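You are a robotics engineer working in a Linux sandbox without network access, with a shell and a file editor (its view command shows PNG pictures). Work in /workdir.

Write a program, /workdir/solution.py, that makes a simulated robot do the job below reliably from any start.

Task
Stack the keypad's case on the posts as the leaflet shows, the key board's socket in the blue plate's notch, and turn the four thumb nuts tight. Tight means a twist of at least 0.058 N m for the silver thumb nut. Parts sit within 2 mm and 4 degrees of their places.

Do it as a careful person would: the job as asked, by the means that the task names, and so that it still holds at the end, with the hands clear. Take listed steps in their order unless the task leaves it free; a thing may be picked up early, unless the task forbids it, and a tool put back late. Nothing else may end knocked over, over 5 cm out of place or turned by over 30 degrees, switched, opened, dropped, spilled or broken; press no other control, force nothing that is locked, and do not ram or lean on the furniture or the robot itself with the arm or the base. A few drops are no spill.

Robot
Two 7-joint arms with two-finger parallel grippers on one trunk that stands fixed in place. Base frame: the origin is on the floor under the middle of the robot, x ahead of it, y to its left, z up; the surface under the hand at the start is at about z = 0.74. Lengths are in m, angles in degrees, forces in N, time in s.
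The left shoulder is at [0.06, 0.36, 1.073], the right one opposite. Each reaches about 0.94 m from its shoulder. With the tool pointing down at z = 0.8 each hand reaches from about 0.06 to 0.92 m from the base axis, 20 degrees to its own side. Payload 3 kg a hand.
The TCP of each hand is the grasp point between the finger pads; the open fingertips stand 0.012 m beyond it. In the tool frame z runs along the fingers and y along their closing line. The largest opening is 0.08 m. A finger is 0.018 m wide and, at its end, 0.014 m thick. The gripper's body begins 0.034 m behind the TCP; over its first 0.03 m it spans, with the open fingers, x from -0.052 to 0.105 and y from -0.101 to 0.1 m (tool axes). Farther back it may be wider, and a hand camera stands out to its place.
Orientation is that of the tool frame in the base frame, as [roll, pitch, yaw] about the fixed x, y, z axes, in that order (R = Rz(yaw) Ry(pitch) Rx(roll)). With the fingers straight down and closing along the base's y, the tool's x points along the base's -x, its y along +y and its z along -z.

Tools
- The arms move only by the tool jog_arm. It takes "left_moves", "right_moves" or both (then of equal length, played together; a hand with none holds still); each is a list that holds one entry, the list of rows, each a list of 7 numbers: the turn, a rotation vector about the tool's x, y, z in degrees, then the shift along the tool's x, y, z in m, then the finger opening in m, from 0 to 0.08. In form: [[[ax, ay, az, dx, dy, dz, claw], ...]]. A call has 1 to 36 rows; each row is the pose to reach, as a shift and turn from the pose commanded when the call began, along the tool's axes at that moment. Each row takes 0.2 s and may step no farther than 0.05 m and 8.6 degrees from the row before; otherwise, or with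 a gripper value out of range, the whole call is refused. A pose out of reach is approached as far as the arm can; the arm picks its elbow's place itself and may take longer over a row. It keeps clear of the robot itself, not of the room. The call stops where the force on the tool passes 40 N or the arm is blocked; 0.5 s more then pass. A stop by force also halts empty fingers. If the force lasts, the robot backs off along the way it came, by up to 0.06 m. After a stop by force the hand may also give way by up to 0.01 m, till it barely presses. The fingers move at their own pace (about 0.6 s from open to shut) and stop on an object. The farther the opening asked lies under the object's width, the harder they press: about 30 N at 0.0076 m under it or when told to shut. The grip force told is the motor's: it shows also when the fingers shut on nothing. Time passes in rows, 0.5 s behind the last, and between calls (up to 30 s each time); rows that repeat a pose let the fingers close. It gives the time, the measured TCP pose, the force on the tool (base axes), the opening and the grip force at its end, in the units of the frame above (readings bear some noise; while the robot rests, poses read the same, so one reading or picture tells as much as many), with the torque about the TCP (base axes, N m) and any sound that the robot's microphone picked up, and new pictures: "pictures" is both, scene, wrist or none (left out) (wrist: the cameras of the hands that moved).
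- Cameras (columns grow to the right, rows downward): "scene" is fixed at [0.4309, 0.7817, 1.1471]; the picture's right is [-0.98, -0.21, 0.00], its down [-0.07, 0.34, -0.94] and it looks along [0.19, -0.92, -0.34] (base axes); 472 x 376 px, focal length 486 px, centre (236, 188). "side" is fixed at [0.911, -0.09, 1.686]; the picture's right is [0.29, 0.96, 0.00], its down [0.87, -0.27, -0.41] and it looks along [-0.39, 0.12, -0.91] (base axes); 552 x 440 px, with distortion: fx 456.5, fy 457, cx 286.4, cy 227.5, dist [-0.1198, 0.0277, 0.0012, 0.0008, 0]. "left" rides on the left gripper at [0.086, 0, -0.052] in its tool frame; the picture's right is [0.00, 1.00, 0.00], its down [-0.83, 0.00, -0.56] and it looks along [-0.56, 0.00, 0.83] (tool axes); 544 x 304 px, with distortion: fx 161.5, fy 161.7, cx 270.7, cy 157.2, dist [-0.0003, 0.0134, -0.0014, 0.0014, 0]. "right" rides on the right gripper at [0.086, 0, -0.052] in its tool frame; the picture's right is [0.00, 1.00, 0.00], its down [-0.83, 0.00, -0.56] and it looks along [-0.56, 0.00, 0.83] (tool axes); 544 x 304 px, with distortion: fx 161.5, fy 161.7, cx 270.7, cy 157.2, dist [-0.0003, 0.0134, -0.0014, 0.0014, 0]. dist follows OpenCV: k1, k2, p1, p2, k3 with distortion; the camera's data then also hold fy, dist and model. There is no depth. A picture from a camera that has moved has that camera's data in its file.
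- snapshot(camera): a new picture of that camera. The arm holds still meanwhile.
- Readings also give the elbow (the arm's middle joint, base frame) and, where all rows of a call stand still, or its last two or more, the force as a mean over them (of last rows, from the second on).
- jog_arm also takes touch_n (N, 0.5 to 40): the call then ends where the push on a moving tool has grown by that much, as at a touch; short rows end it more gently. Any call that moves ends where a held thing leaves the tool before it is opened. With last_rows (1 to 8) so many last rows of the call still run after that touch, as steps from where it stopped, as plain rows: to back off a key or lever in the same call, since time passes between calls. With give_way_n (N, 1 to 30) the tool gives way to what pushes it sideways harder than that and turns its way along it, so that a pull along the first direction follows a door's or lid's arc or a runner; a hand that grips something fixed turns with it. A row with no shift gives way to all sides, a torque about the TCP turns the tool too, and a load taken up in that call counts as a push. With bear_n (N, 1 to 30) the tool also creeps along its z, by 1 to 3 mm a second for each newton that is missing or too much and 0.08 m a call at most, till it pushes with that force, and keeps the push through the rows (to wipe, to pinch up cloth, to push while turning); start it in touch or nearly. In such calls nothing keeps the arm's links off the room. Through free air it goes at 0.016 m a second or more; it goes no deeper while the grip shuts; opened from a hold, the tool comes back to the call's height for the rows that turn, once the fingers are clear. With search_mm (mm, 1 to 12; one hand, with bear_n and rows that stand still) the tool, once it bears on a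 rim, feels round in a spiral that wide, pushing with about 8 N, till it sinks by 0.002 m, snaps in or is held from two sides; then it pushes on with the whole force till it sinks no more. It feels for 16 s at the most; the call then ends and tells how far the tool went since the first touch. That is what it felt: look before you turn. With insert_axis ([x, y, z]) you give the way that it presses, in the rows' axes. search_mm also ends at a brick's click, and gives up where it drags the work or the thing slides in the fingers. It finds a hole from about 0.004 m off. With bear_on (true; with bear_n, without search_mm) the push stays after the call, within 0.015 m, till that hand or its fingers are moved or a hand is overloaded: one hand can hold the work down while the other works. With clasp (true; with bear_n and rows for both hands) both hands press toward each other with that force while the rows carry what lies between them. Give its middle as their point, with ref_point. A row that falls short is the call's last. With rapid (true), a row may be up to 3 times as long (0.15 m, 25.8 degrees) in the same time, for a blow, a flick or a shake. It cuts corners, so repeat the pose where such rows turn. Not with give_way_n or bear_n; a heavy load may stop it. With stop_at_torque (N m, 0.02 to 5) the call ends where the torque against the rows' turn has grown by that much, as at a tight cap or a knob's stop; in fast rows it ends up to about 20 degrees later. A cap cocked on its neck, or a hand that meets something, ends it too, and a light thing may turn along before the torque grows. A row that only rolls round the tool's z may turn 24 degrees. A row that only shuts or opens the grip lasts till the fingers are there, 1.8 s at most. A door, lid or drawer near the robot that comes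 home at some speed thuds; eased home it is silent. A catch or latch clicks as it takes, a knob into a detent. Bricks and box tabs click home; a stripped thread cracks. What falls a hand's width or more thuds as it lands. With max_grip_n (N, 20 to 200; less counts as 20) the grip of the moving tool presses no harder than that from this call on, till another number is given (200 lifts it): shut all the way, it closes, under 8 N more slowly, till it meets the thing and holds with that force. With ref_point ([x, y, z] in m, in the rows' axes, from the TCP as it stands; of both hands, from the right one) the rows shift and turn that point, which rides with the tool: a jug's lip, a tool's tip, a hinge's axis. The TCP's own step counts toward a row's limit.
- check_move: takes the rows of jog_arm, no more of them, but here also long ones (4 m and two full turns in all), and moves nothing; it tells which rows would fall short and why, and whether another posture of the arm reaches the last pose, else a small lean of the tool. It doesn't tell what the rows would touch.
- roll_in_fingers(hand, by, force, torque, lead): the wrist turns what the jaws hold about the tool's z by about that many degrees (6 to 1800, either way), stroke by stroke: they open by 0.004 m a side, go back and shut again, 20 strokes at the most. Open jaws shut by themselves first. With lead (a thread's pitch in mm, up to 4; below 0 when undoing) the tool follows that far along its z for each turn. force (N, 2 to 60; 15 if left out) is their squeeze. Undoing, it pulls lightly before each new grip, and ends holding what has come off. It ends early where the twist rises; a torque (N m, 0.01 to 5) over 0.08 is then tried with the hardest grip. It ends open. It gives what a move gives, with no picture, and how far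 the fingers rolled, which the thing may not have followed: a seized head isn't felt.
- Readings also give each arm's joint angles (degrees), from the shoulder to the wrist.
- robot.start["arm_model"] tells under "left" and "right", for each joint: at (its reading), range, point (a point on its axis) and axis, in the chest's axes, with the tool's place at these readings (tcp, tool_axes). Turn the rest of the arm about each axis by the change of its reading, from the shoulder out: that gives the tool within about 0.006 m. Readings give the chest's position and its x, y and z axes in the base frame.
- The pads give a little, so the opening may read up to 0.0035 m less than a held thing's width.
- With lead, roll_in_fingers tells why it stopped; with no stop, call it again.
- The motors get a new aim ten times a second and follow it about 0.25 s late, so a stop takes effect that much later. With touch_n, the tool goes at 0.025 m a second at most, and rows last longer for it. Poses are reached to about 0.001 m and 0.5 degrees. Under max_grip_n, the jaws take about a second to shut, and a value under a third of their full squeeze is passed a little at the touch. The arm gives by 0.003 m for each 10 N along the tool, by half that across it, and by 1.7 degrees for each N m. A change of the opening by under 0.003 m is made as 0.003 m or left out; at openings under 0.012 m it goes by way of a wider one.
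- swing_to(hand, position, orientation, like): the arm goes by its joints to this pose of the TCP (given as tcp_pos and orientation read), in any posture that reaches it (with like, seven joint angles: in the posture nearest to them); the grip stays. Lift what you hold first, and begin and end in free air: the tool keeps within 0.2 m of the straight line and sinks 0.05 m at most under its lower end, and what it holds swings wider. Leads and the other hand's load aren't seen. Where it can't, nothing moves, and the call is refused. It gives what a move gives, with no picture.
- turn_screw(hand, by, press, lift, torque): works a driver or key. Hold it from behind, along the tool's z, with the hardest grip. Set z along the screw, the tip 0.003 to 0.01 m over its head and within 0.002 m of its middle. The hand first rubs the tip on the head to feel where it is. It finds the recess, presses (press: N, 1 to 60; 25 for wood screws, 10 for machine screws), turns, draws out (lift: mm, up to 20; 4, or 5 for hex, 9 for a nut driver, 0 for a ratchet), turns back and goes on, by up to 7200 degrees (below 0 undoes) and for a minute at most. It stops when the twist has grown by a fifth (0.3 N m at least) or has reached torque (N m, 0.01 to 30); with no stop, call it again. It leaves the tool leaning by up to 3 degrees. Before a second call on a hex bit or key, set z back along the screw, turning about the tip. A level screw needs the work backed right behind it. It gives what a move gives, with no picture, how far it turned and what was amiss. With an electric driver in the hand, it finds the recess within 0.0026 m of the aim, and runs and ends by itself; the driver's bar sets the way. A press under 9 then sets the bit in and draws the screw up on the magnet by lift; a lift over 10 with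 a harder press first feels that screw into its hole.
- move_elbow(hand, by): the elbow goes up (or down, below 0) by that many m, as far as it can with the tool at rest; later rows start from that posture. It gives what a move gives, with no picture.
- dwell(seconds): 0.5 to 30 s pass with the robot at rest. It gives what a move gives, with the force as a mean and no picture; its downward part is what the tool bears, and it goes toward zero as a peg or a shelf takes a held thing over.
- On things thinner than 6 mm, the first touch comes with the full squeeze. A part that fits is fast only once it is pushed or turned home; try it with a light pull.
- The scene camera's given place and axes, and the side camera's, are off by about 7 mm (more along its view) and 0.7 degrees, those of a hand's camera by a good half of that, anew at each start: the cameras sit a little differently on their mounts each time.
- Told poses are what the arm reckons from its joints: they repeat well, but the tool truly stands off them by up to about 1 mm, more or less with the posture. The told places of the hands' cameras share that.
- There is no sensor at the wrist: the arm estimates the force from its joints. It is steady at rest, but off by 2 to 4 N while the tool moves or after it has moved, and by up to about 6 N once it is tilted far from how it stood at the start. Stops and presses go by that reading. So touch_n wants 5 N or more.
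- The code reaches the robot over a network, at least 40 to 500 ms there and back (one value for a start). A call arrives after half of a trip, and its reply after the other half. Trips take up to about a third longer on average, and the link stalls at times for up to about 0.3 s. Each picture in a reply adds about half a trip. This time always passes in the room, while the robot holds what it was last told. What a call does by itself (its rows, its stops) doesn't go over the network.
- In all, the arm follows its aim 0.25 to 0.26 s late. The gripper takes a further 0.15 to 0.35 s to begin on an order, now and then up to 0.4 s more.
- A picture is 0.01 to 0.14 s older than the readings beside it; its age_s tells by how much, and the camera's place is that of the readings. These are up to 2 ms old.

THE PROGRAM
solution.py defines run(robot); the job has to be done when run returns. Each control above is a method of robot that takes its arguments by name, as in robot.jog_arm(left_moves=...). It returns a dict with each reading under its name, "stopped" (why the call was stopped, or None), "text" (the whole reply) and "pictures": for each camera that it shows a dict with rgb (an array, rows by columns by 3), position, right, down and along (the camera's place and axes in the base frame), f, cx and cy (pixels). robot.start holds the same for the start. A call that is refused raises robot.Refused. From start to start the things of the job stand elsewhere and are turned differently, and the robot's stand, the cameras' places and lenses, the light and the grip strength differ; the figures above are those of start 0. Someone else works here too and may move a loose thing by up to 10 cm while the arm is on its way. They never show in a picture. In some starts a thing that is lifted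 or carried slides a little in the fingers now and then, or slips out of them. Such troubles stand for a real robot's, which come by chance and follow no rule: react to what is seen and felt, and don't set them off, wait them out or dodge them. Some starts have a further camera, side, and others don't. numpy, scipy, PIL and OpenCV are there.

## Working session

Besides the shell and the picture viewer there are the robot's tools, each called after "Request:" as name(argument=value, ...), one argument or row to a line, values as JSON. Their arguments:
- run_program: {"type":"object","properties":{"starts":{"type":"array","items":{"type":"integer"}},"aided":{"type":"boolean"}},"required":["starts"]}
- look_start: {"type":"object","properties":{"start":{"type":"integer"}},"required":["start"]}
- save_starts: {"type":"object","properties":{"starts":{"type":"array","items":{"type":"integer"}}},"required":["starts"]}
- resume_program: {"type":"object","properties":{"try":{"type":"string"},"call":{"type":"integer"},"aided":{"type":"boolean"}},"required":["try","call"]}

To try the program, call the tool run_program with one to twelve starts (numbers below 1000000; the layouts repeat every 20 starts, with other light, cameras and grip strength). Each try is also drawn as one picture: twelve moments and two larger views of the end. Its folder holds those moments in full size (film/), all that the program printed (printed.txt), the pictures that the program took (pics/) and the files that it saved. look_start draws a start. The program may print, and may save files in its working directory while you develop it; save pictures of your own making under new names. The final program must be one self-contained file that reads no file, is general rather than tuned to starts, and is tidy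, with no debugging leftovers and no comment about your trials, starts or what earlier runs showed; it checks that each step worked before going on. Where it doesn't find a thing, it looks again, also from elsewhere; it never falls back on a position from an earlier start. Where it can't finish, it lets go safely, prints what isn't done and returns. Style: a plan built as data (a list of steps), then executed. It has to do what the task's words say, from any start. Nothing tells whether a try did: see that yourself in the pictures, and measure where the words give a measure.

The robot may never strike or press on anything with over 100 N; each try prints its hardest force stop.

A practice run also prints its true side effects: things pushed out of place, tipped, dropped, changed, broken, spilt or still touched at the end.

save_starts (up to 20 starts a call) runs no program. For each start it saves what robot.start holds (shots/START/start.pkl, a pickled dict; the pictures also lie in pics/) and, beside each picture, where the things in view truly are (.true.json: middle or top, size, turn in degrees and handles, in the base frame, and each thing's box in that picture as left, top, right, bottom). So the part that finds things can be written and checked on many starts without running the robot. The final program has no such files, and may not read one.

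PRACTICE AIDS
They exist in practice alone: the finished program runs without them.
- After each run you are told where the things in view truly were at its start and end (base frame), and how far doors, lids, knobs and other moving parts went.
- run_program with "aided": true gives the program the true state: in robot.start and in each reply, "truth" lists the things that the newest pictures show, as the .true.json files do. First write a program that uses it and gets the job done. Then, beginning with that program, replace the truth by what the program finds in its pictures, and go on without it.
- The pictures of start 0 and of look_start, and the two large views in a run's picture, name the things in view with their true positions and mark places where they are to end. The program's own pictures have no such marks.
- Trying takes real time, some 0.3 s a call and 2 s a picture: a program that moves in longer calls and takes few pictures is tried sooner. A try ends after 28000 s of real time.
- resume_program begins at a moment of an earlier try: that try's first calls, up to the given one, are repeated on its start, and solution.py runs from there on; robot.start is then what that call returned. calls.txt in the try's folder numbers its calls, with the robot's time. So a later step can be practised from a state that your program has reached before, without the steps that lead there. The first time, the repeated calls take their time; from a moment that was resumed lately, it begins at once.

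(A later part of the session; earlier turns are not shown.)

```bash
cd /workdir && cat src/h_job.py
```

```text
# ---------------------------------------------------------------- moving about, looking, picking up and letting go

TABLE = 0.74
LAYERS = {BRASS: 0.0, PURPLE: 6.0, FOAM: 6.0, BLUE: 9.1, KEY_BOARD: 12.2, TEAL: 13.9, GREEN: 17.0, YELLOW: 20.1, ORANGE: 23.2, RED: 26.3}
CASE_TOP = LAYERS[RED] * MM + RED.thickness


def level(place):
    return pose(place[:3, 3]) @ turn("z", heading(place[:3, 0]))


def facing(place, reference):
    """The pose or the same turned half round, whichever agrees with the reference."""
    return place if place[:3, 0] @ reference[:3, 0] > 0 else place @ turn("z", 180)


def at_height(place, height):
    return moved(place, [*place[:2, 3], height])


class Worker:
    """Both hands, and what is known of the kit."""

    def __init__(self, robot):
        self.robot = robot
        self.hands = [Hand(robot, "left"), Hand(robot, "right")]
        self.bench = None
        self.nest = {}          # for each hand, the pose of the nest as that hand measures it,
        self.stack = {}         # and that of the brass plate with its posts
        self.hint = None        # where a thing was last seen or lost
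        self.attempt = 0

    @property
    def luck(self):
        return min(4.0, 1.5 * max(0, self.attempt - 1))

    def nearest_hand(self, point):
        return min(self.hands, key=lambda hand: np.linalg.norm(point - hand.shoulder))

    def rise(self, hand):
        clear = self.bench.lifted_clear(hand, hand.aim, self.bench.obstacles())
        if gap(clear, hand.aim)[0] > 0:
            hand.go(clear, 0.02)
        hand.keep_elbow_up()

    def park(self, hand):
        if gap(hand.aim, hand.rest)[0] > 0.01:
            self.rise(hand)
            hand.follow(self.bench.route(hand, hand.rest))

    def travel(self, hand, goal, claw=None):
        for other in self.hands:
            if other is not hand:
                self.park(other)
        self.rise(hand)
        hand.claw = hand.claw if claw is None else claw
        hand.follow(self.bench.route(hand, goal))

    def look_at(self, hand, target, yaw, pitch, distance):
        tool = self.bench.viewpoint(hand, target, yaw, pitch, distance)
        if tool is None:
            raise Trouble(f"the {hand.name} hand cannot get a view of {np.round(target, 3)}")
        self.travel(hand, tool, 0.08)
        return hand.look()

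    def touch(self, hand, point, force=7, yaw=-90, opening=0.0):
        """Feels with the fingertips for a surface expected at a point; tells its height."""
        tool = self.bench.viewpoint(hand, point, yaw * hand.side, 0, 0.045)
        if tool is None:
            raise Trouble(f"the {hand.name} hand cannot reach {np.round(point, 3)}")
        tips = np.concatenate([box_points(*b, spacing=1) for b in finger_boxes(opening)])
        lowest = apply(moved(tool, (0, 0, 0)), tips)[:, 2].min() - 0.5 * MM
        contact = moved(tool, point - lowest * UP)
        if gap(hand.aim, contact)[0] > 0.012 or hand.claw != opening:
            self.travel(hand, raised(contact, 0.04), opening)
            hand.go(raised(contact, 0.013), 0.01)
        hand.feel(raised(contact, -0.014), force, 2 * MM)
        height = hand.tool[2, 3] + lowest
        hand.go(at_height(contact, hand.tool[2, 3] + 6 * MM))
        return height

    def grid(self, height, step):
        return Overhead(apply(self.bench.frame, (-0.04, 0, height)), (0.26, 0.42), step)

    def survey_targets(self):
        """Points all over the kit, each with the hand that looks at it."""
        return [(hand, apply(self.bench.frame, (x, hand.side * y, 0))) for hand in self.hands
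                for x, y in ((-0.1, 0.08), (-0.1, 0.23), (0.07, 0.23), (0.07, 0.08))]

    def pick(self, thing, grip, place):
        """From right above the thing: lowers the open fingers round it and shuts them."""
        hand, tool = grip.hand, place @ grip.pinch
        hand.go(raised(tool, 14 * MM))
        if hand.feel(tool, step=3 * MM) > 1.8 * MM:
            raise Trouble(f"the fingers met something on their way down round the {thing.name}")
        width = hand.grip(grip.tight)
        if not max(grip.tight + 0.5 * MM, grip.width - 4.5 * MM) < width < grip.width + 2 * MM:
            hand.grip(grip.wide)
            raise Trouble(f"the fingers closed to {width / MM:.1f} mm at the {thing.name}")
        hand.load, hand.held, hand.taken_from = thing, inverse(hand.tool) @ place, place
        hand.held[1, 3] = inverse(grip.pinch)[1, 3]

    def carry(self, hand, place):
        self.travel(hand, place @ inverse(hand.held))
        if not hand.holds():
            raise Trouble(f"the {hand.load.name} has left the fingers")

    def release(self, hand, opening, rise=0.025):
        hand.grip(opening)
        hand.load = None
        hand.go(raised(hand.aim, rise), 0.015)

    def put_down(self, grip):
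        self.carry(grip.hand, raised(grip.goal, 0.016))
        grip.hand.feel(grip.goal @ inverse(grip.hand.held), step=3 * MM)
        self.hint = grip.goal[:3, 3]
        self.release(grip.hand, grip.loose)

    def put_back(self, hand):
        """Sets down what the hand still holds, where it came from if that can be reached."""
        try:
            hand.go(raised(hand.aim, 0.012), 0.01)
            self.carry(hand, raised(hand.taken_from, 0.02))
        except (Trouble, self.robot.Refused) as trouble:
            print(f"While putting the {hand.load.name} back: {trouble}")
        if hand.holds():
            hand.feel(raised(hand.aim, hand.taken_from[2, 3] - (hand.tool @ hand.held)[2, 3] - 1 * MM), step=3 * MM)

    def recover(self):
        """Puts down what is still held, lets go and lifts the hands clear."""
        for hand in self.hands:
            if hand.load:
                hand.grip(hand.claw)
                if hand.holds():
                    self.put_back(hand)
                self.hint = (hand.tool @ hand.held)[:3, 3]
            if hand.load or hand.holds():
                hand.grip(hand.width + 7 * MM)
            hand.load = None
            height = TABLE + (0.2 if hand.cornered else 0.09)
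            if hand.aim[2, 3] < height:
                hand.play(hand.line(hand.aim, at_height(hand.aim, height), 0.015))
            if hand.cornered and hand.tool[2, 3] > TABLE + 0.15:
                hand.swing_back()

    def clear_hands(self):
        for hand in self.hands:
            self.park(hand)


# ---------------------------------------------------------------- getting ready, and stacking the case

class Stacker(Worker):

    def hiders(self, part):
        """The nuts on the posts and the other parts, a little shrunk, so that what lies flush with them still shows."""
        return self.bench.hung_solids() + [(place, (middle, np.maximum(half - 1 * MM, 0.3 * MM)))
                                           for other, place in self.bench.places.items() if other is not part for middle, half in other.boxes]

    def recognise(self, part, views, guesses=()):
        """The part's pose in the views, or None; it is sought near the guesses first and then everywhere. The plain
        pad is not sought on the key board, whose corners look like it."""
        bench, hiders = self.bench, self.hiders(part)

        def allowed(points):
            if part is FOAM and KEY_BOARD in bench.places:
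                return bench.in_range(points) & ~within(bench.places[KEY_BOARD], KEY_BOARD.size / 2 + 5 * MM, points)
            return bench.in_range(points)

        def possible(found):
            middle, upright = found.place[:3, 3], found.place[2, 2]
            return (found.whole > 0.4 and allowed(middle) and upright > 0.3 and -0.014 < middle[2] - bench.frame[2, 3] < 0.05
                    and (part is not FOAM or blotchiness(found.place, views, hiders) < 0.18))

        found = fit_any(part, guesses, views, hiders, possible)
        if not found.good:
            found = search_views(part, views, self.grid(0.009, 3 * MM), allowed, hiders, possible)
        return facing(found.place, guesses[0] if guesses else bench.frame) if found.good else None

    def locate(self, part):
        """Where a part lies. If that is not known, looks where it was lost and then all over the kit."""
        targets = self.survey_targets()
        if self.hint is not None:
            lost = np.r_[self.hint[:2], self.bench.frame[2, 3]]
            targets = [(self.nearest_hand(lost), lost)] + sorted(targets, key=lambda target: np.linalg.norm(target[1] - lost))
        for hand, target in targets:
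            if part in self.bench.places:
                break
            views = [self.look_at(hand, target, (yaw + 25 * self.attempt % 50) * hand.side, 10, 0.13) for yaw in (-15, -105)]
            place = self.recognise(part, views)
            if place is not None:
                self.bench.places[part] = place
        if part not in self.bench.places:
            raise Trouble(f"the {part.name} is not to be seen")
        return self.bench.places[part]

    def find_kit(self):
        """Finds the plates from high above, and the nest among them."""
        views = []
        for hand in self.hands:
            hand.go(tool_pose((0.5 + 0.04 * (self.attempt % 4), (0.19 + 0.03 * (self.attempt % 3)) * hand.side, 1.02)), 0.04)
            views.append(hand.look())
        grid = Overhead(np.array([0.62, 0, TABLE + 0.02]), (0.32, 0.48), 3 * MM)

        def best(shape, allowed):
            fits = [(score, fit(shape, place, [view], play=(8, 8, 1, 1, 1, 8), reaches=(4, 3, 2)))
                    for view in views for score, place in likely_places(shape, view, grid, allowed)]
            fits = [(score ** 0.25 * found.merit, found.place) for score, found in fits if found.good]
            return max(fits, key=lambda entry: entry[0])[1] if fits else None

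        places = {part: place for part in PLATES if (place := best(part, lambda points: 1)) is not None}
        if len(places) < 5:
            raise Trouble("the plates are not to be seen")

        def among_plates(points):
            distances = np.array([np.linalg.norm(points - place[:3, 3], axis=-1) for place in places.values()])
            return (distances.min(axis=0) > 0.06) & (np.sum(distances < 0.29, axis=0) >= len(places) - 1)

        nest = best(NEST, among_plates)
        if nest is None:
            raise Trouble("the nest is not to be seen")
        self.bench = Bench(at_height(level(facing(nest, np.eye(4))), TABLE + BOARD_THICKNESS))
        self.bench.places = {**places, BRASS: self.bench.frame}

    def prepare(self, side):
        """Feels the kit's height, calibrates the hand's camera on the plates nearest to it and measures the nest."""
        hand, bench = self.hands[side], self.bench
        middle = apply(bench.frame, (0, 0.015 * hand.side, BRASS.thickness))
        height = np.median([self.touch(hand, middle) for _ in range(3)]) - BRASS.thickness
        if abs(height - bench.frame[2, 3]) > 0.01:
            raise Trouble("the brass plate is not felt where it was seen")
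        bench.frame = raised(bench.frame, (height - bench.frame[2, 3]) / (1 + side))
        plates = sorted((part for part in PLATES if part in bench.places), key=lambda part: np.linalg.norm(bench.places[part][:3, 3] - hand.shoulder))
        near = plates[self.attempt % 2:][:2]
        target = np.mean([bench.places[part][:3, 3] for part in near], axis=0)
        views = [self.look_at(hand, target, (yaw - 7 * self.attempt) * hand.side, pitch, distance)
                 for yaw, pitch, distance in ((55, 0, 0.07), (-15, 0, 0.07), (-90, 20, 0.1), (-90, 0, 0.05), (-175, 0, 0.07))]
        calibrate(hand, views, {part: at_height(level(bench.places[part]), height + RAIL_TOP) for part in near})
        views = [self.look_at(hand, bench.frame[:3, 3], yaw * hand.side, 0, 0.08) for yaw in (-20, -90)]
        guesses = [bench.frame @ shift(x * MM, y * MM) for x, y in product((0, 7, -7), repeat=2)]
        nest = fit_any(NEST, guesses, views, play=(8, 8, 0.5, 0.3, 0.3, 3))
        if not nest.good or nest.support < 0.72:
            raise Trouble("the nest is not to be seen from close by")
        bench.frame = at_height(level(nest.place), bench.frame[2, 3])
        bench.places[BRASS] = self.nest[hand] = self.stack[hand] = at_height(bench.frame, height)

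    def survey(self):
        views = [self.look_at(hand, target, 0, 20, 0.13) for hand, target in self.survey_targets()]
        for part in PLATES + [KEY_BOARD, FOAM]:
            guesses = [self.bench.places.pop(part)] if part in self.bench.places else []
            place = self.recognise(part, views, guesses)
            if place is not None:
                self.bench.places[part] = place
        self.bench.nuts = [place for score, place in self.spot_nuts(views, 6) if score > 0.35]

    def spot_nuts(self, views, count):
        """The likeliest poses of loose nuts in the views, on the table, the board or the case, each with its score."""
        bench = self.bench

        def on_case(points):
            taken = [within(nut, np.full(2, 13 * MM), points) for nut in bench.hung.values()]
            return within(bench.frame, RED.size / 2, points) & ~np.any(taken + [within(bench.frame, KEYS[1][1] + 4 * MM, points)], axis=0)

        floors = [(-BOARD_THICKNESS, lambda points: bench.in_range(points) & ~bench.on_board(points, -3 * MM), bench.solids()),
                  (0.0, lambda points: bench.on_board(points, 3 * MM), bench.solids())]
        if RED in bench.places and bench.places[RED][2, 3] > bench.frame[2, 3] + CASE_TOP / 2:
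            above = [(frame, b) for frame, b in bench.solids() if apply(frame, b[0] + b[1])[2] > bench.frame[2, 3] + CASE_TOP + 3 * MM]
            floors.append((CASE_TOP, on_case, above))
        spots = [(score, point - 10 * MM * UP) for height, allowed, solids in floors
                 for score, point in round_spots(views, self.grid(height + 10 * MM, 1 * MM), allowed, solids, count)]
        sights = [NutSight(view, bench.solids()) for view in views]
        rated = [(score, *nut_near(sights, spot, 6 * MM)) for score, spot in sorted(spots, key=lambda entry: -entry[0])[:count]]
        nuts = []
        for _, score, place in sorted(rated, key=lambda entry: -entry[0] - entry[1]):
            if all(gap(place, other)[0] > 13 * MM for _, other in nuts):
                nuts.append((score, place))
        return nuts

    def seat(self, part, hand):
        return self.stack[hand] @ shift(z=LAYERS[part] * MM)

    def misfit(self, part, place, hand):
        """How far a part is from its seat: aside in m, turned in degrees, and the heights of its two ends in m."""
        local = facing(inverse(self.seat(part, hand)) @ place, np.eye(4))
        heights = apply(local, np.c_[rectangle(*part.size[:2]), np.zeros(4)])[:, 2]
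        return np.linalg.norm(local[:2, 3]), abs(heading(local[:3, 0])), {1: heights[:2].max(), -1: heights[2:].max()}

    def plan_grip(self, part, place, hands):
        """A grip that takes the part to its seat or, failing that, to free rails where it can be taken anew."""
        ways, rests = [np.eye(4), turn("z", 180)], self.bench.rests(part)

        def to_seat(grip, hand):
            goals = [grip.above(self.seat(part, hand) @ way, part) for way in ways[:1 if part.mark else 2]]
            threaded = self.stack[hand][2, 3] + POST_TOP - goals[0][2, 3]
            return [(max(0.0, 4.5 - threaded / MM), goal) for goal in goals if threaded > 2.5 * MM]

        def to_rails(grip, hand):
            height = max(0.0, grip.reach_below(self.bench.frame) - RAIL_TOP) + 1.5 * MM
            return [(10 * gap(rest, place)[0] + 3 * (rest[0, 3] > self.bench.frame[0, 3] + 0.05), raised(rest @ way, height))
                    for rest in rests for way in ways]

        for goals in (to_seat, to_rails):
            grip = choose_grip(self.bench, hands, flat_grips(part, place), place, goals, part, self.luck)
            if grip:
                return grip
        raise Trouble(f"there is no clear grip on the {part.name}")

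    def right_way_round(self, hand, part, place, views):
        """Reads the part's mark, looking from more sides until it is plain."""
        yaws = sorted(heading(place[:3, 0]) + np.array([90, -90, 0, 180]), key=lambda yaw: abs(wrap(yaw - hand.middle_yaw(place))))
        evidence = mark_evidence(part, place, views, self.hiders(part))
        for yaw in yaws:
            if abs(evidence) >= 1.9:
                break
            evidence += mark_evidence(part, place, [self.look_at(hand, place[:3, 3], yaw, 20, 0.08)], self.hiders(part))
        if abs(evidence) < 0.9:
            raise Trouble(f"cannot tell which way round the {part.name} lies")
        return place if evidence > 0 else place @ turn("z", 180)

    def right_way_on(self, hand, part, place):
        return not part.mark or self.right_way_round(hand, part, place, [])[:3, 0] @ self.bench.frame[:3, 0] > 0

    def fetch(self, part):
        """Looks closely at a part, picks it up and tells the grip."""
        place = self.locate(part)
        self.hint = place[:3, 3]
        try:
            hand = self.plan_grip(part, place, self.hands).hand
        except Trouble:
            hand = self.nearest_hand(place[:3, 3])
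        yaw = min(heading(place[:3, 0]) + np.array([90, -90]), key=lambda yaw: abs(wrap(yaw - hand.middle_yaw(place))))
        views = [self.look_at(hand, place[:3, 3], yaw + turned, pitch, 0.07) for turned, pitch in ((60 * hand.side, 0), (0, 10))]
        place = self.recognise(part, views, [self.bench.places.pop(part)])
        if place is None:
            raise Trouble(f"the {part.name} is no longer where it was")
        self.bench.places[part] = place
        if part.mark:
            place = self.bench.places[part] = self.right_way_round(hand, part, place, views)
        grip = self.plan_grip(part, place, [hand])
        self.travel(hand, raised(place @ grip.pinch, 0.035), grip.wide)
        views.append(hand.look())
        del self.bench.places[part]
        last, joint = (fit(part, place, some, self.hiders(part), play=(2, 2, 0.5, 0.5, 0.5, 2), reaches=(5, 3, 2)) for some in (views[-1:], views))
        if not last.good or gap(last.place, place)[0] > 3 * MM:
            raise Trouble(f"the {part.name} has moved")
        self.pick(part, grip, joint.place)
        on_posts = np.linalg.norm((place - self.bench.frame)[:2, 3]) < 0.07
        hand.go(pose(place[:3, 2] * (0.03 if on_posts else 0.01)) @ hand.aim, 0.008)
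        return grip

    def see_load(self, hand):
        """Measures how the part sits in the fingers, where it may have slid or tipped. In the hand's shadow only some
        of its edges show, and so few of the key board's that only a plain change counts."""
        view, part = hand.look(), hand.load
        found = fit(part, view.tool @ hand.held, [view], play=(2, 2, 1, 2, 2, 2), reaches=(6, 4, 2, 2))
        if found.support < 0.7:
            guesses = [view.tool @ shift(x) @ turn("y", pivot) @ hand.held for x in (0, 8 * MM, -8 * MM) for pivot in (0, 12, -12)]
            other = fit_any(part, guesses, [view])
            found = other if other.good and other.support > found.support + 0.1 else found
        if found.support < 0.35:
            raise Trouble(f"the {part.name} is not seen in the fingers")
        slid, turned = gap(found.place, view.tool @ hand.held)
        if part is not KEY_BOARD or slid > 2.5 * MM or turned > 2.5:
            hand.held = inverse(view.tool) @ found.place

    def bring_in_line(self, hand, seat):
        """Carries a part round to one end of the case, from where it comes in along the rows of posts."""
        start = hand.tool @ hand.held
        x, y, _ = apply(inverse(seat), start[:3, 3])
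        end, obstacles = np.copysign(0.128, y), self.bench.obstacles()
        corners = [moved(start, apply(seat, (x, end, 0)))] * int(abs(y) < 0.11) + [seat @ shift(y=end)]
        for corner in corners if abs(x) > 0.02 else []:
            tool = self.bench.lifted_clear(hand, at_height(corner, start[2, 3]) @ inverse(hand.held), obstacles)
            if hand.strain(tool) < 4.5:
                self.carry(hand, tool @ hand.held)

    def lower_onto_posts(self, grip):
        hand, part = grip.hand, grip.hand.load
        seat = facing(self.seat(part, hand), grip.goal)
        over = raised(seat, 5 * MM if part is FOAM else POST_TOP - LAYERS[part] * MM)
        self.bring_in_line(hand, seat)
        self.carry(hand, raised(over, 0.018))
        for x, y in ((0, 0), (0, 1.3), (0, -1.3), (1.3, 0), (-1.3, 0), (0, 2.6), (0, -2.6), (1.3, 1.3), (-1.3, -1.3), (1.3, -1.3), (-1.3, 1.3)):
            if part is not FOAM:
                self.see_load(hand)
            aside = shift(x * MM, y * MM)
            hand.go(raised(over, 5 * MM) @ aside @ inverse(hand.held), 0.01)
            grip.pinch = inverse(hand.held)
            short = hand.feel(grip.above(seat, part) @ aside @ grip.pinch, step=3 * MM)
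            if not hand.holds():
                raise Trouble(f"the {part.name} has left the fingers")
            if short < 2 * MM or (hand.tool @ hand.held)[2, 3] < over[2, 3] - 6 * MM:
                self.hint = seat[:3, 3]
                return self.release(hand, grip.loose)
            hand.go(raised(over, 7 * MM) @ grip.pinch, 0.01)
        raise Trouble(f"the {part.name} does not go onto the posts")

    def square_pad(self, hand, place):
        """Gathers the pad into the window, along and then across, with the fingertips just above the plate."""
        seat = self.seat(FOAM, hand)
        for yaw, size, start in ((0, FOAM.size[1], moved(seat, [*place[:2, 3], seat[2, 3]])), (90, FOAM.size[0], seat)):
            pinch = min((tool_pose((0, 0, 16 * MM), yaw + way) for way in (0, 180)), key=lambda pinch: hand.strain(seat @ pinch))
            self.travel(hand, raised(start @ pinch, 0.035), min(0.08, size + 0.026))
            hand.go(raised(start @ pinch, 0.012))
            if hand.feel(start @ pinch, step=3 * MM) < 2 * MM:
                hand.play(hand.line(hand.aim, seat @ pinch, 3 * MM), touch_n=9)
                hand.grip(size)
            self.release(hand, hand.claw + 5 * MM)

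    def pad_seated(self, hand, place):
        """Tells whether the pad lies flat in its window; if not, squares it up."""
        seat = self.bench.places[FOAM] = self.seat(FOAM, hand)
        top = apply(seat, FOAM.thickness * UP)
        if self.misfit(FOAM, place, hand)[0] < 2.5 * MM and self.touch(hand, top, yaw=0, opening=0.04) < top[2] + 1.4 * MM:
            return True
        self.square_pad(hand, place)
        return False

    def plate_seated(self, hand, part, place, views):
        """Tells whether a plate on the posts has come right down. Where the pictures leave a doubt, both its ends are
        felt, which also presses down a plate that hangs."""
        seat, heights = self.seat(part, hand), self.misfit(part, place, hand)[2]
        doubt = max(map(abs, heights.values()))
        if doubt > 1.8 * MM:
            felt = [self.touch(hand, apply(place, (0, end * 0.043, part.thickness)), 12) for end in sorted(heights, key=heights.get)[::-1]]
            if doubt > 5 * MM or max(abs(height - seat[2, 3] - part.thickness) for height in felt) > 1.2 * MM:
                return False
        self.follow_posts(hand, part, place, views)
        return True

    def follow_posts(self, hand, part, place, views):
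        """A seated plate shows where the posts stand."""
        guess = at_height(level(place), self.seat(part, hand)[2, 3])
        flat = fit(part, guess, views, self.hiders(part), play=(2, 2, 0.4, 0.3, 0.3, 2), reaches=(4, 3, 2, 2))
        self.stack[hand] = at_height(level(flat.place), self.stack[hand][2, 3])
        self.bench.places[part] = self.seat(part, hand)

    def near_seat(self, hand, part, place):
        aside, turned, _ = self.misfit(part, place, hand)
        return aside < 0.025 and turned < 25 if part is FOAM else aside < 3.5 * MM and turned < 4

    def view_layer(self, hand, part, yaws):
        """The pose of the top part of the stack, and the views that show it."""
        seat = self.seat(part, hand)
        views = [self.look_at(hand, seat[:3, 3], yaw * hand.side, 0, 0.06) for yaw in yaws]
        place = self.recognise(part, views, [raised(seat, height * MM) for height in (0, 9, 18, 27)])
        return place, views

    def settle(self, hand, part):
        """Looks at a part that has been put on the stack and helps it home; tells whether it lies in its place."""
        for _ in range(3):
            place, views = self.view_layer(hand, part, (-90, -20))
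            if place is None:
                self.bench.places.pop(part, None)
                raise Trouble(f"the {part.name} is not seen on the posts")
            self.bench.places[part] = place
            if not self.near_seat(hand, part, place):
                return False
            if self.pad_seated(hand, place) if part is FOAM else self.plate_seated(hand, part, place, views):
                self.hint = None
                return True
        return False

    def lower_into_nest(self, hand, place):
        """Takes the case by its top plates, sets it straight over the nest and wiggles it in."""
        pinch = min((tool_pose((0, 0, 7 * MM), yaw) for yaw in (90, -90)), key=lambda pinch: hand.strain(place @ pinch))
        tool, home = place @ pinch, raised(self.nest[hand], LAYERS[RED] * MM) @ pinch
        self.travel(hand, raised(tool, 0.035), 0.07)
        hand.go(raised(tool, 12 * MM))
        if hand.feel(tool, step=3 * MM) < 2 * MM:
            hand.grip(RED.size[0] - 8 * MM)
            for goal in (at_height(tool, home[2, 3] + 7 * MM), raised(home, 7 * MM)):
                hand.go(goal, 1.5 * MM)
            if hand.feel(home, step=1.5 * MM) > 1.5 * MM:
                ring = [home @ shift(np.cos(turned) * MM, np.sin(turned) * MM, -1 * MM) for turned in np.radians(range(0, 720, 45))]
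                hand.play(ring + [home], touch_n=20)
        self.release(hand, 0.07)

    def seat_case(self, hand):
        """Measures where the stacked case stands. One that rides on the rim of its nest is first put back in."""
        for _ in range(4):
            place, views = self.view_layer(hand, RED, np.array([50, -20, -90, -160]) - 10 * (self.attempt % 3))
            if place is None:
                raise Trouble("the top of the case is not to be seen")
            if max(self.misfit(RED, place, hand)[2].values()) < 1.8 * MM:
                return self.follow_posts(hand, RED, place, views)
            self.bench.places[RED] = place
            self.lower_into_nest(hand, place)
        raise Trouble("the case does not sit in its nest")

    def stack_part(self, part):
        place = self.locate(part)
        hand = self.nearest_hand(place[:3, 3])
        if self.near_seat(hand, part, place) and self.right_way_on(hand, part, place) and self.settle(hand, part):
            return
        for _ in range(3):
            grip = self.fetch(part)
            if gap(grip.goal, self.seat(part, grip.hand))[0] < 0.03:
                self.lower_onto_posts(grip)
                if self.settle(grip.hand, part):
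                    return
            else:
                self.put_down(grip)
                self.bench.places[part] = at_height(grip.goal, self.bench.frame[2, 3] + RAIL_TOP)
        raise Trouble(f"the {part.name} does not come to lie in its place")
```

```bash
cd /workdir && cat src/i_nuts.py src/z_plan.py src/g_grips.py
```

```text
# ---------------------------------------------------------------- the nuts

NUT_HEIGHT = Nut.TOP - Nut.FOOT
THREAD_PITCH = 0.7
TWISTS = (0.095, 0.075)     # N m, both over the 0.058 that counts as tight; the lesser is for fingers that slip


class Job(Stacker):

    def __init__(self, robot):
        super().__init__(robot)
        self.leads = []         # spots at which a loose nut may lie, the likeliest first

    def post(self, number, hand):
        """The frame in which a post leaves the top of the case."""
        x, y = POSTS[number]
        return self.stack[hand] @ shift(x * MM, y * MM, CASE_TOP)

    def measure_case(self):
        for hand in sorted(self.hands, key=lambda hand: np.linalg.norm(hand.shoulder - self.bench.frame[:3, 3])):
            self.seat_case(hand)

    def search_nuts(self):
        """Looks round where a nut was lost, or else all over the kit; tells where loose nuts may lie."""
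        if self.hint is None:
            count, least = 24, 0.07
            looks = [(hand, target, yaw, 0.1) for hand, target in self.survey_targets() for yaw in (20, -100)]
        else:
            count, least, lost = 10, 0.13, np.r_[self.hint[:2], self.bench.frame[2, 3]]
            looks = [(self.nearest_hand(lost), lost, yaw, 0.11) for yaw in (30, -60, -150)]
        self.hint = None
        views = [self.look_at(hand, target, (yaw - 20 * (self.attempt % 3)) * hand.side, 10, distance) for hand, target, yaw, distance in looks]
        return [place for score, place in self.spot_nuts(views, count) if score > least]

    def inspect_nut(self, lead):
        """The pose of the loose nut at a lead, seen closely from all round; None if there is none."""
        bench, hand = self.bench, self.nearest_hand(lead[:3, 3])
        spot = lead[:3, 3] - Nut.resting(angle(lead[:3, 2], UP), 0)[:3, 3]
        bench.forget_nut(spot)
        solids = bench.solids()
        bench.nuts.append(lead)
        ways = [(yaw * hand.side, pitch, 0.05) for yaw, pitch in ((45, 10), (-25, -15), (-95, 10), (-165, -15))]
        views = [self.look_at(hand, spot, *way) for way in ways if bench.viewpoint(hand, spot, *way) is not None]
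        bench.forget_nut(spot)
        score, place = nut_near([NutSight(view, solids) for view in views], spot, 14 * MM)
        if score < 0.15 or any(gap(place, nut)[0] < 13 * MM for nut in bench.hung.values()):
            return None
        bench.nuts.append(place)
        return place

    def next_nut(self):
        """A loose nut: the one last handled, else one seen earlier, else one found by a new search."""
        ruled_out = []
        for _ in range(4):
            known = self.leads or (self.bench.nuts[:] if self.hint is None else [])
            leads, self.leads = known or self.search_nuts(), []
            for lead in [lead for lead in leads if all(gap(lead, other)[0] > 8 * MM for other in ruled_out)][:5]:
                place = self.inspect_nut(lead)
                if place is not None:
                    return place
                ruled_out.append(lead)
        raise Trouble("no loose thumb nut is to be seen")

    def fetch_nut(self, number):
        """Picks up a nut, collar down; one that lies otherwise is first turned over on the board, step by step."""
        def to_post(grip, hand):
            over = self.post(number, hand) @ shift(z=2 * MM - Nut.FOOT)
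            return [(abs(yaw + 90) / 60, over @ turn("z", yaw * hand.side - yaw_and_lean(grip.pinch)[0])) for yaw in (-90, -30, -150)]

        for _ in range(6):
            place = self.next_nut()
            spots, hands = self.bench.bare_spots(place), [self.nearest_hand(place[:3, 3])]
            direct = angle(place[:3, 2], UP) < 20 and choose_grip(self.bench, hands, nut_grips(place, range(-16, 17, 8), 0.25), place, to_post, place, self.luck)
            grip = direct or choose_grip(self.bench, self.hands, nut_grips(place, range(-32, 49, 8), 0.02), place,
                                         lambda grip, hand: righting_goals(grip, hand, spots, place), place, self.luck)
            if not grip:
                raise Trouble("there is no clear grip on the thumb nut")
            self.travel(grip.hand, raised(place @ grip.pinch, 0.03), grip.wide)
            self.bench.forget_nut(place[:3, 3])
            self.hint = place[:3, 3]
            self.pick(Nut, grip, place)
            grip.hand.go(raised(grip.hand.aim, 0.014), 0.007)
            if direct:
                return grip
            self.put_down(grip)
            self.leads = [raised(grip.goal, -1 * MM)]
            self.bench.nuts.append(self.leads[0])
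        raise Trouble("the thumb nut does not come to stand on its collar")

    def hang_nut(self, number, grip):
        """Lets the nut slip onto the post from just above its tip, so that it can centre itself without jolting the case."""
        hand = grip.hand
        tip = at_height(grip.goal, self.stack[hand][2, 3] + POST_TOP - Nut.FOOT)
        self.carry(hand, raised(tip, 0.014))
        for height in (5 * MM, 2 * MM):
            hand.go(raised(tip, height) @ inverse(hand.held), 2 * MM)
        self.hint = tip[:3, 3]
        self.release(hand, grip.wide, 0.015)

    def sees_nut(self, number, hand):
        """Looks whether a nut stands upright on a post, and keeps a note of it."""
        bench, post = self.bench, self.post(number, hand)
        places = [post @ shift(z=height * MM - Nut.FOOT) for height in (4, 2, 0)]
        bench.hung[number] = places[0]
        views = [self.look_at(hand, post[:3, 3] + NUT_HEIGHT * UP, yaw * hand.side, 0, 0.05) for yaw in (-20, -110)]
        del bench.hung[number]
        sights = [NutSight(view, [(bench.places[KEY_BOARD], b) for b in KEYS] + bench.hung_solids()) for view in views]
        if max(rate_nut(sights, place, 4 * MM, 0.5 * MM)[0] for place in places) > 0.25:
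            bench.forget_nut(post[:3, 3])
            bench.hung[number], self.hint = places[0], None
        return number in bench.hung

    def nut_gap(self, number, hand):
        """By touch, how far the nut on a post stands off the case."""
        post = self.post(number, hand)
        height = self.touch(hand, post[:3, 3] + (NUT_HEIGHT + 2 * MM) * UP) - post[2, 3] - NUT_HEIGHT
        if not -3.5 * MM < height < 4.5 * MM:
            raise Trouble("the thumb nut is not felt where it belongs")
        return height

    def turn_nut(self, number, hand, height):
        """Turns the nut until it takes the twist twice running; the hand is centred anew for each spell. Gripping can
        rock the nut back a little, so it ends with a plain turn forward."""
        pinch = tool_pose(self.post(number, hand)[:3, 3] + (NUT_HEIGHT + 12 * MM - 4.5 * MM) * UP, -90 * hand.side)
        self.travel(hand, raised(pinch, height + 0.02), 0.026)
        if hand.feel(raised(pinch, height), step=3 * MM) > 1.8 * MM:
            raise Trouble("the fingers met something on their way down round the thumb nut")
        stops = 0
        for _ in range(7):
            reply = self.robot.roll_in_fingers(hand=hand.name, by=720, force=25, torque=TWISTS[self.attempt > 3], lead=THREAD_PITCH)
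            stopped = hand.read(reply)
            hand.aim, hand.claw = hand.tool, 0.026
            stops = stops + 1 if stopped and "torque asked" in stopped else 0
            if stopped and not stops:
                break
            height = max(0.0, height - reply["fingers rolled"] / 360 * THREAD_PITCH * MM)
            hand.go(tool_pose(raised(pinch, height)[:3, 3], yaw_and_lean(hand.tool)[0]))
            if stops == 2:
                hand.go(raised(pinch, height))
                hand.grip(2 * Nut.RADIUS - 8 * MM)
                hand.jog([hand.aim @ turn("z", degrees) for degrees in range(2, 26, 2)], stop_at_torque=0.25)
                return self.release(hand, 0.026, 0.015)
        raise Trouble(f"the thumb nut does not come tight: {stopped or 'it turns on and on'}")

    def fasten(self, number):
        """Puts a nut on a post unless one is there, turns it tight and feels that it has come down on the case."""
        hand = self.nearest_hand(self.post(number, self.hands[0])[:3, 3])
        if self.attempt:
            self.measure_case()
        if not (self.attempt and self.sees_nut(number, hand)):
            self.hang_nut(number, self.fetch_nut(number))
            if not self.sees_nut(number, hand):
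                raise Trouble("the thumb nut has not stayed on its post")
        self.turn_nut(number, hand, self.nut_gap(number, hand))
        if self.nut_gap(number, hand) > 0.5 * MM:
            raise Trouble("the thumb nut has not come down on the case")


PLAN = ([("find the kit", Job.find_kit),
         ("get the left hand ready", Job.prepare, 0),
         ("get the right hand ready", Job.prepare, 1),
         ("survey the parts", Job.survey)]
        + [(f"stack the {part.name}", Job.stack_part, part) for part in LAYERS if part is not BRASS]
        + [("measure where the case stands", Job.measure_case)]
        + [(f"put on nut {number + 1} and turn it tight", Job.fasten, number) for number in range(len(POSTS))]
        + [("check that the case sits in its nest", Job.measure_case),
           ("take the hands clear", Job.clear_hands)])
ATTEMPTS = 7


def run(robot):
    job = Job(robot)
    for number, (title, action, *arguments) in enumerate(PLAN):
        for job.attempt in range(ATTEMPTS):
            try:
                action(job, *arguments)
                break
            except Exception as trouble:    # whatever it is, the hands have to let go safely
                print(f"Trouble, trying to {title}: {trouble}")
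                job.recover()
        else:
            print("Not done:", "; ".join(step[0] for step in PLAN[number:]))
            return
    print("Done: the case is stacked and its four nuts are tight.")


# ---------------------------------------------------------------- choosing grips

class Grip:
    """A way to hold a thing: pinch is the tool's pose in the thing's frame, width what lies between the fingers, and
    wide, tight and loose are the openings for coming, holding and letting go.
    Once it is chosen, it also names the hand and the goal: the pose in which the thing is to be let go."""

    def __init__(self, cost, pinch, width, squeeze=8 * MM, margin=11 * MM):
        self.cost, self.pinch, self.width = cost, pinch, width
        self.wide, self.tight, self.loose = width + margin, width - squeeze, width + 6 * MM
        self.hand = self.goal = None

    def reach_below(self, place):
        """How far the fingertips reach below the origin of the thing, when it stands in the given pose."""
        tips = np.array(list(product((-9 * MM, 9 * MM), (-self.loose / 2 - 14 * MM, self.loose / 2 + 14 * MM), [12 * MM])))
        return place[2, 3] - apply(place @ self.pinch, tips)[:, 2].min()

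    def above(self, seat, part):
        """The pose in which a part is let go over its seat: the fingertips stay above the layers under and round it."""
        return raised(seat, max(self.reach_below(seat), 0) + (3.9 if part is FOAM else 0.8) * MM)


def flat_grips(part, place):
    """Plates and the pad are held across their width, the key board by its keys. One that lies aslant may also be
    taken with both fingertips at the same height."""
    if part is KEY_BOARD:
        depths = [(-7, 0), (-9, 1), (-12, 3)]
        ways = [(yaw, 56, (0,), depths) for yaw in (0, 180)] + [(yaw, 18, (0, -6, 6), depths) for yaw in (90, -90)]
    elif part is FOAM:
        ways = [(yaw, 27, (0, -8, 8, -16, 16), [(1.8, 0), (-0.6, 3), (-1.3, 6)]) for yaw in (90, -90)]
    else:
        slides = [slide for slide in range(-36, 37, 9) if abs(slide) > 15 or part is not BLUE]
        ways = [(yaw, 54, slides, [(3, 0), (1.5, 0.7), (-0.5, 3), (-1.3, 6)]) for yaw in (90, -90)]
    for yaw, width, slides, depths in ways:
        slant = 90 - angle((place @ tool_pose((0, 0, 0), yaw))[:3, 1], UP)
        rolls = [0, -3, 3] + [slant, slant * 0.6] * int(4.5 < abs(slant) < 25)
        for slide, pitch, roll, (depth, cost) in product(slides, range(-40, 41, 8), rolls, depths):
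            height = 12 * np.cos(np.radians(pitch)) - depth - width / 2 * np.sin(np.radians(abs(roll)))
            pinch = tool_pose((0, slide * MM, height * MM), yaw, pitch) @ turn("x", roll)
            cost += abs(slide) / 12 + abs(pitch) / 7 + abs(roll) / 2
            for more, margin in ((0, 11), (5, 5)):
                yield Grip(cost + more, pinch, width * MM, (4 if part is FOAM else 8) * MM, margin * MM)


def nut_grips(place, pitches, pitch_cost):
    """A nut is held across its head with the very tips, so that they stay clear of what it rests on. One that has
    fallen over where there is no room for that is pinched from whichever side is free."""
    axis = place[:3, 2]
    fallen = abs(axis[2]) < 0.9
    flank = np.linspace(-Nut.TOP, Nut.TOP, 18)[:, None] * UP

    def pinch(yaw, pitch, aside, beyond):
        return inverse(place) @ tool_pose(place[:3, 3], yaw, pitch) @ shift(aside * MM, 0, (beyond - 12) * MM)

    for way in product(heading(axis) + np.array([0, 180]) if fallen else range(0, 360, 20), pitches, (0, -3, 3), (-0.5, 1.5)):
        held = apply(inverse(pinch(*way)), flank)
        share = np.mean((held[:, 2] < 12 * MM) & (abs(held[:, 0]) < 8 * MM))
        if share > 0.36:
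            yield Grip(pitch_cost * abs(way[1]) + abs(way[2]) / 3 + 3 * abs(share - 0.5), pinch(*way), 2 * Nut.RADIUS)
    for turned, aside, beyond in product(range(30, 360, 30) if fallen else (), (0, -4, 4), (4, 2)):
        yield Grip(30 - beyond + abs(aside) / 3 - abs(np.sin(np.radians(turned))), pinch(heading(axis) + turned, 0, aside, beyond), 15 * MM)


def righting_goals(grip, hand, spots, now):
    """Poses for setting a nut down nearer to upright: from its head onto its side, from there onto its collar.
    As a last resort it is just moved to another spot. On its side it points toward the robot, where the hand has room."""
    def yaws(place):
        if abs(place[2, 2]) > 0.9:
            return np.array([-90, -120, -45]) * hand.side
        return np.array([-150, 180, -120]) * hand.side - heading(place[:3, 2])

    options = []
    for pitch in range(-32, 49, 8):
        place = tool_pose((0, 0, 0), 0, pitch) @ inverse(grip.pinch)
        tilt = angle(place[:3, 2], UP)
        height = Nut.resting(tilt, 0)[2, 3]
        drop = max(0.3 * MM, grip.reach_below(place) + 1 * MM - height)
        as_it_was = abs(tilt - angle(now[:3, 2], UP)) < 20
        cost = tilt / 5 if tilt < 20 else 6 + abs(tilt - 90) / 8 if 75 < tilt < 112 else 20 if as_it_was else np.inf
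        options.append((cost + drop / MM + abs(pitch) / 50, as_it_was, moved(place, (height + drop) * UP)))
    return [(cost + rank / 2 + order / 4, pose(spot) @ turn("z", yaw) @ place)
            for cost, as_it_was, place in sorted(options, key=lambda option: option[0])[:2] if cost < np.inf
            for rank, spot in enumerate(spots) if not as_it_was or np.linalg.norm(spot - now[:3, 3]) > 0.03
            for order, yaw in enumerate(yaws(place))]


def choose_grip(bench, hands, grips, place, goals, without, luck=0.0):
    """The grip that is easiest and clearest both where the thing lies and at one of its goals; None if there is none.
    goals(grip, hand) lists costs and poses. Luck adds chance to the costs, so that another attempt takes another grip."""
    obstacles, chance = bench.obstacles(without), np.random.default_rng()

    def tightness(tool, openings, heights):
        room = min(bench.clearance(raised(tool, height), finger_boxes(opening) + HAND_BOXES, obstacles)
                   for opening in openings for height in heights)
        overlap = max(0.0, -bench.leaflet_gap(tool))
        return np.inf if room < 0.2 * MM or overlap > 25 * MM else (1.5 * max(0.0, 2.5 * MM - room) + 0.45 * overlap) / MM

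    options = [(grip.cost + hand.strain(place @ grip.pinch) + luck * chance.random(), grip, hand) for grip in grips for hand in hands]
    best, least = None, np.inf
    for cost, grip, hand in sorted(options, key=lambda option: option[0]):
        if cost >= least:
            break
        ends = sorted(((more + hand.strain(goal @ grip.pinch), goal) for more, goal in goals(grip, hand)), key=lambda end: end[0])
        if ends and cost + ends[0][0] < least:
            cost += tightness(place @ grip.pinch, (grip.wide, grip.width + 2 * MM), (0, 8 * MM))
        for more, goal in ends[:6]:
            if cost + more < least and (total := cost + more + tightness(goal @ grip.pinch, (grip.loose,), (0,))) < least:
                best, least = grip, total
                grip.hand, grip.goal = hand, goal
    return best
```

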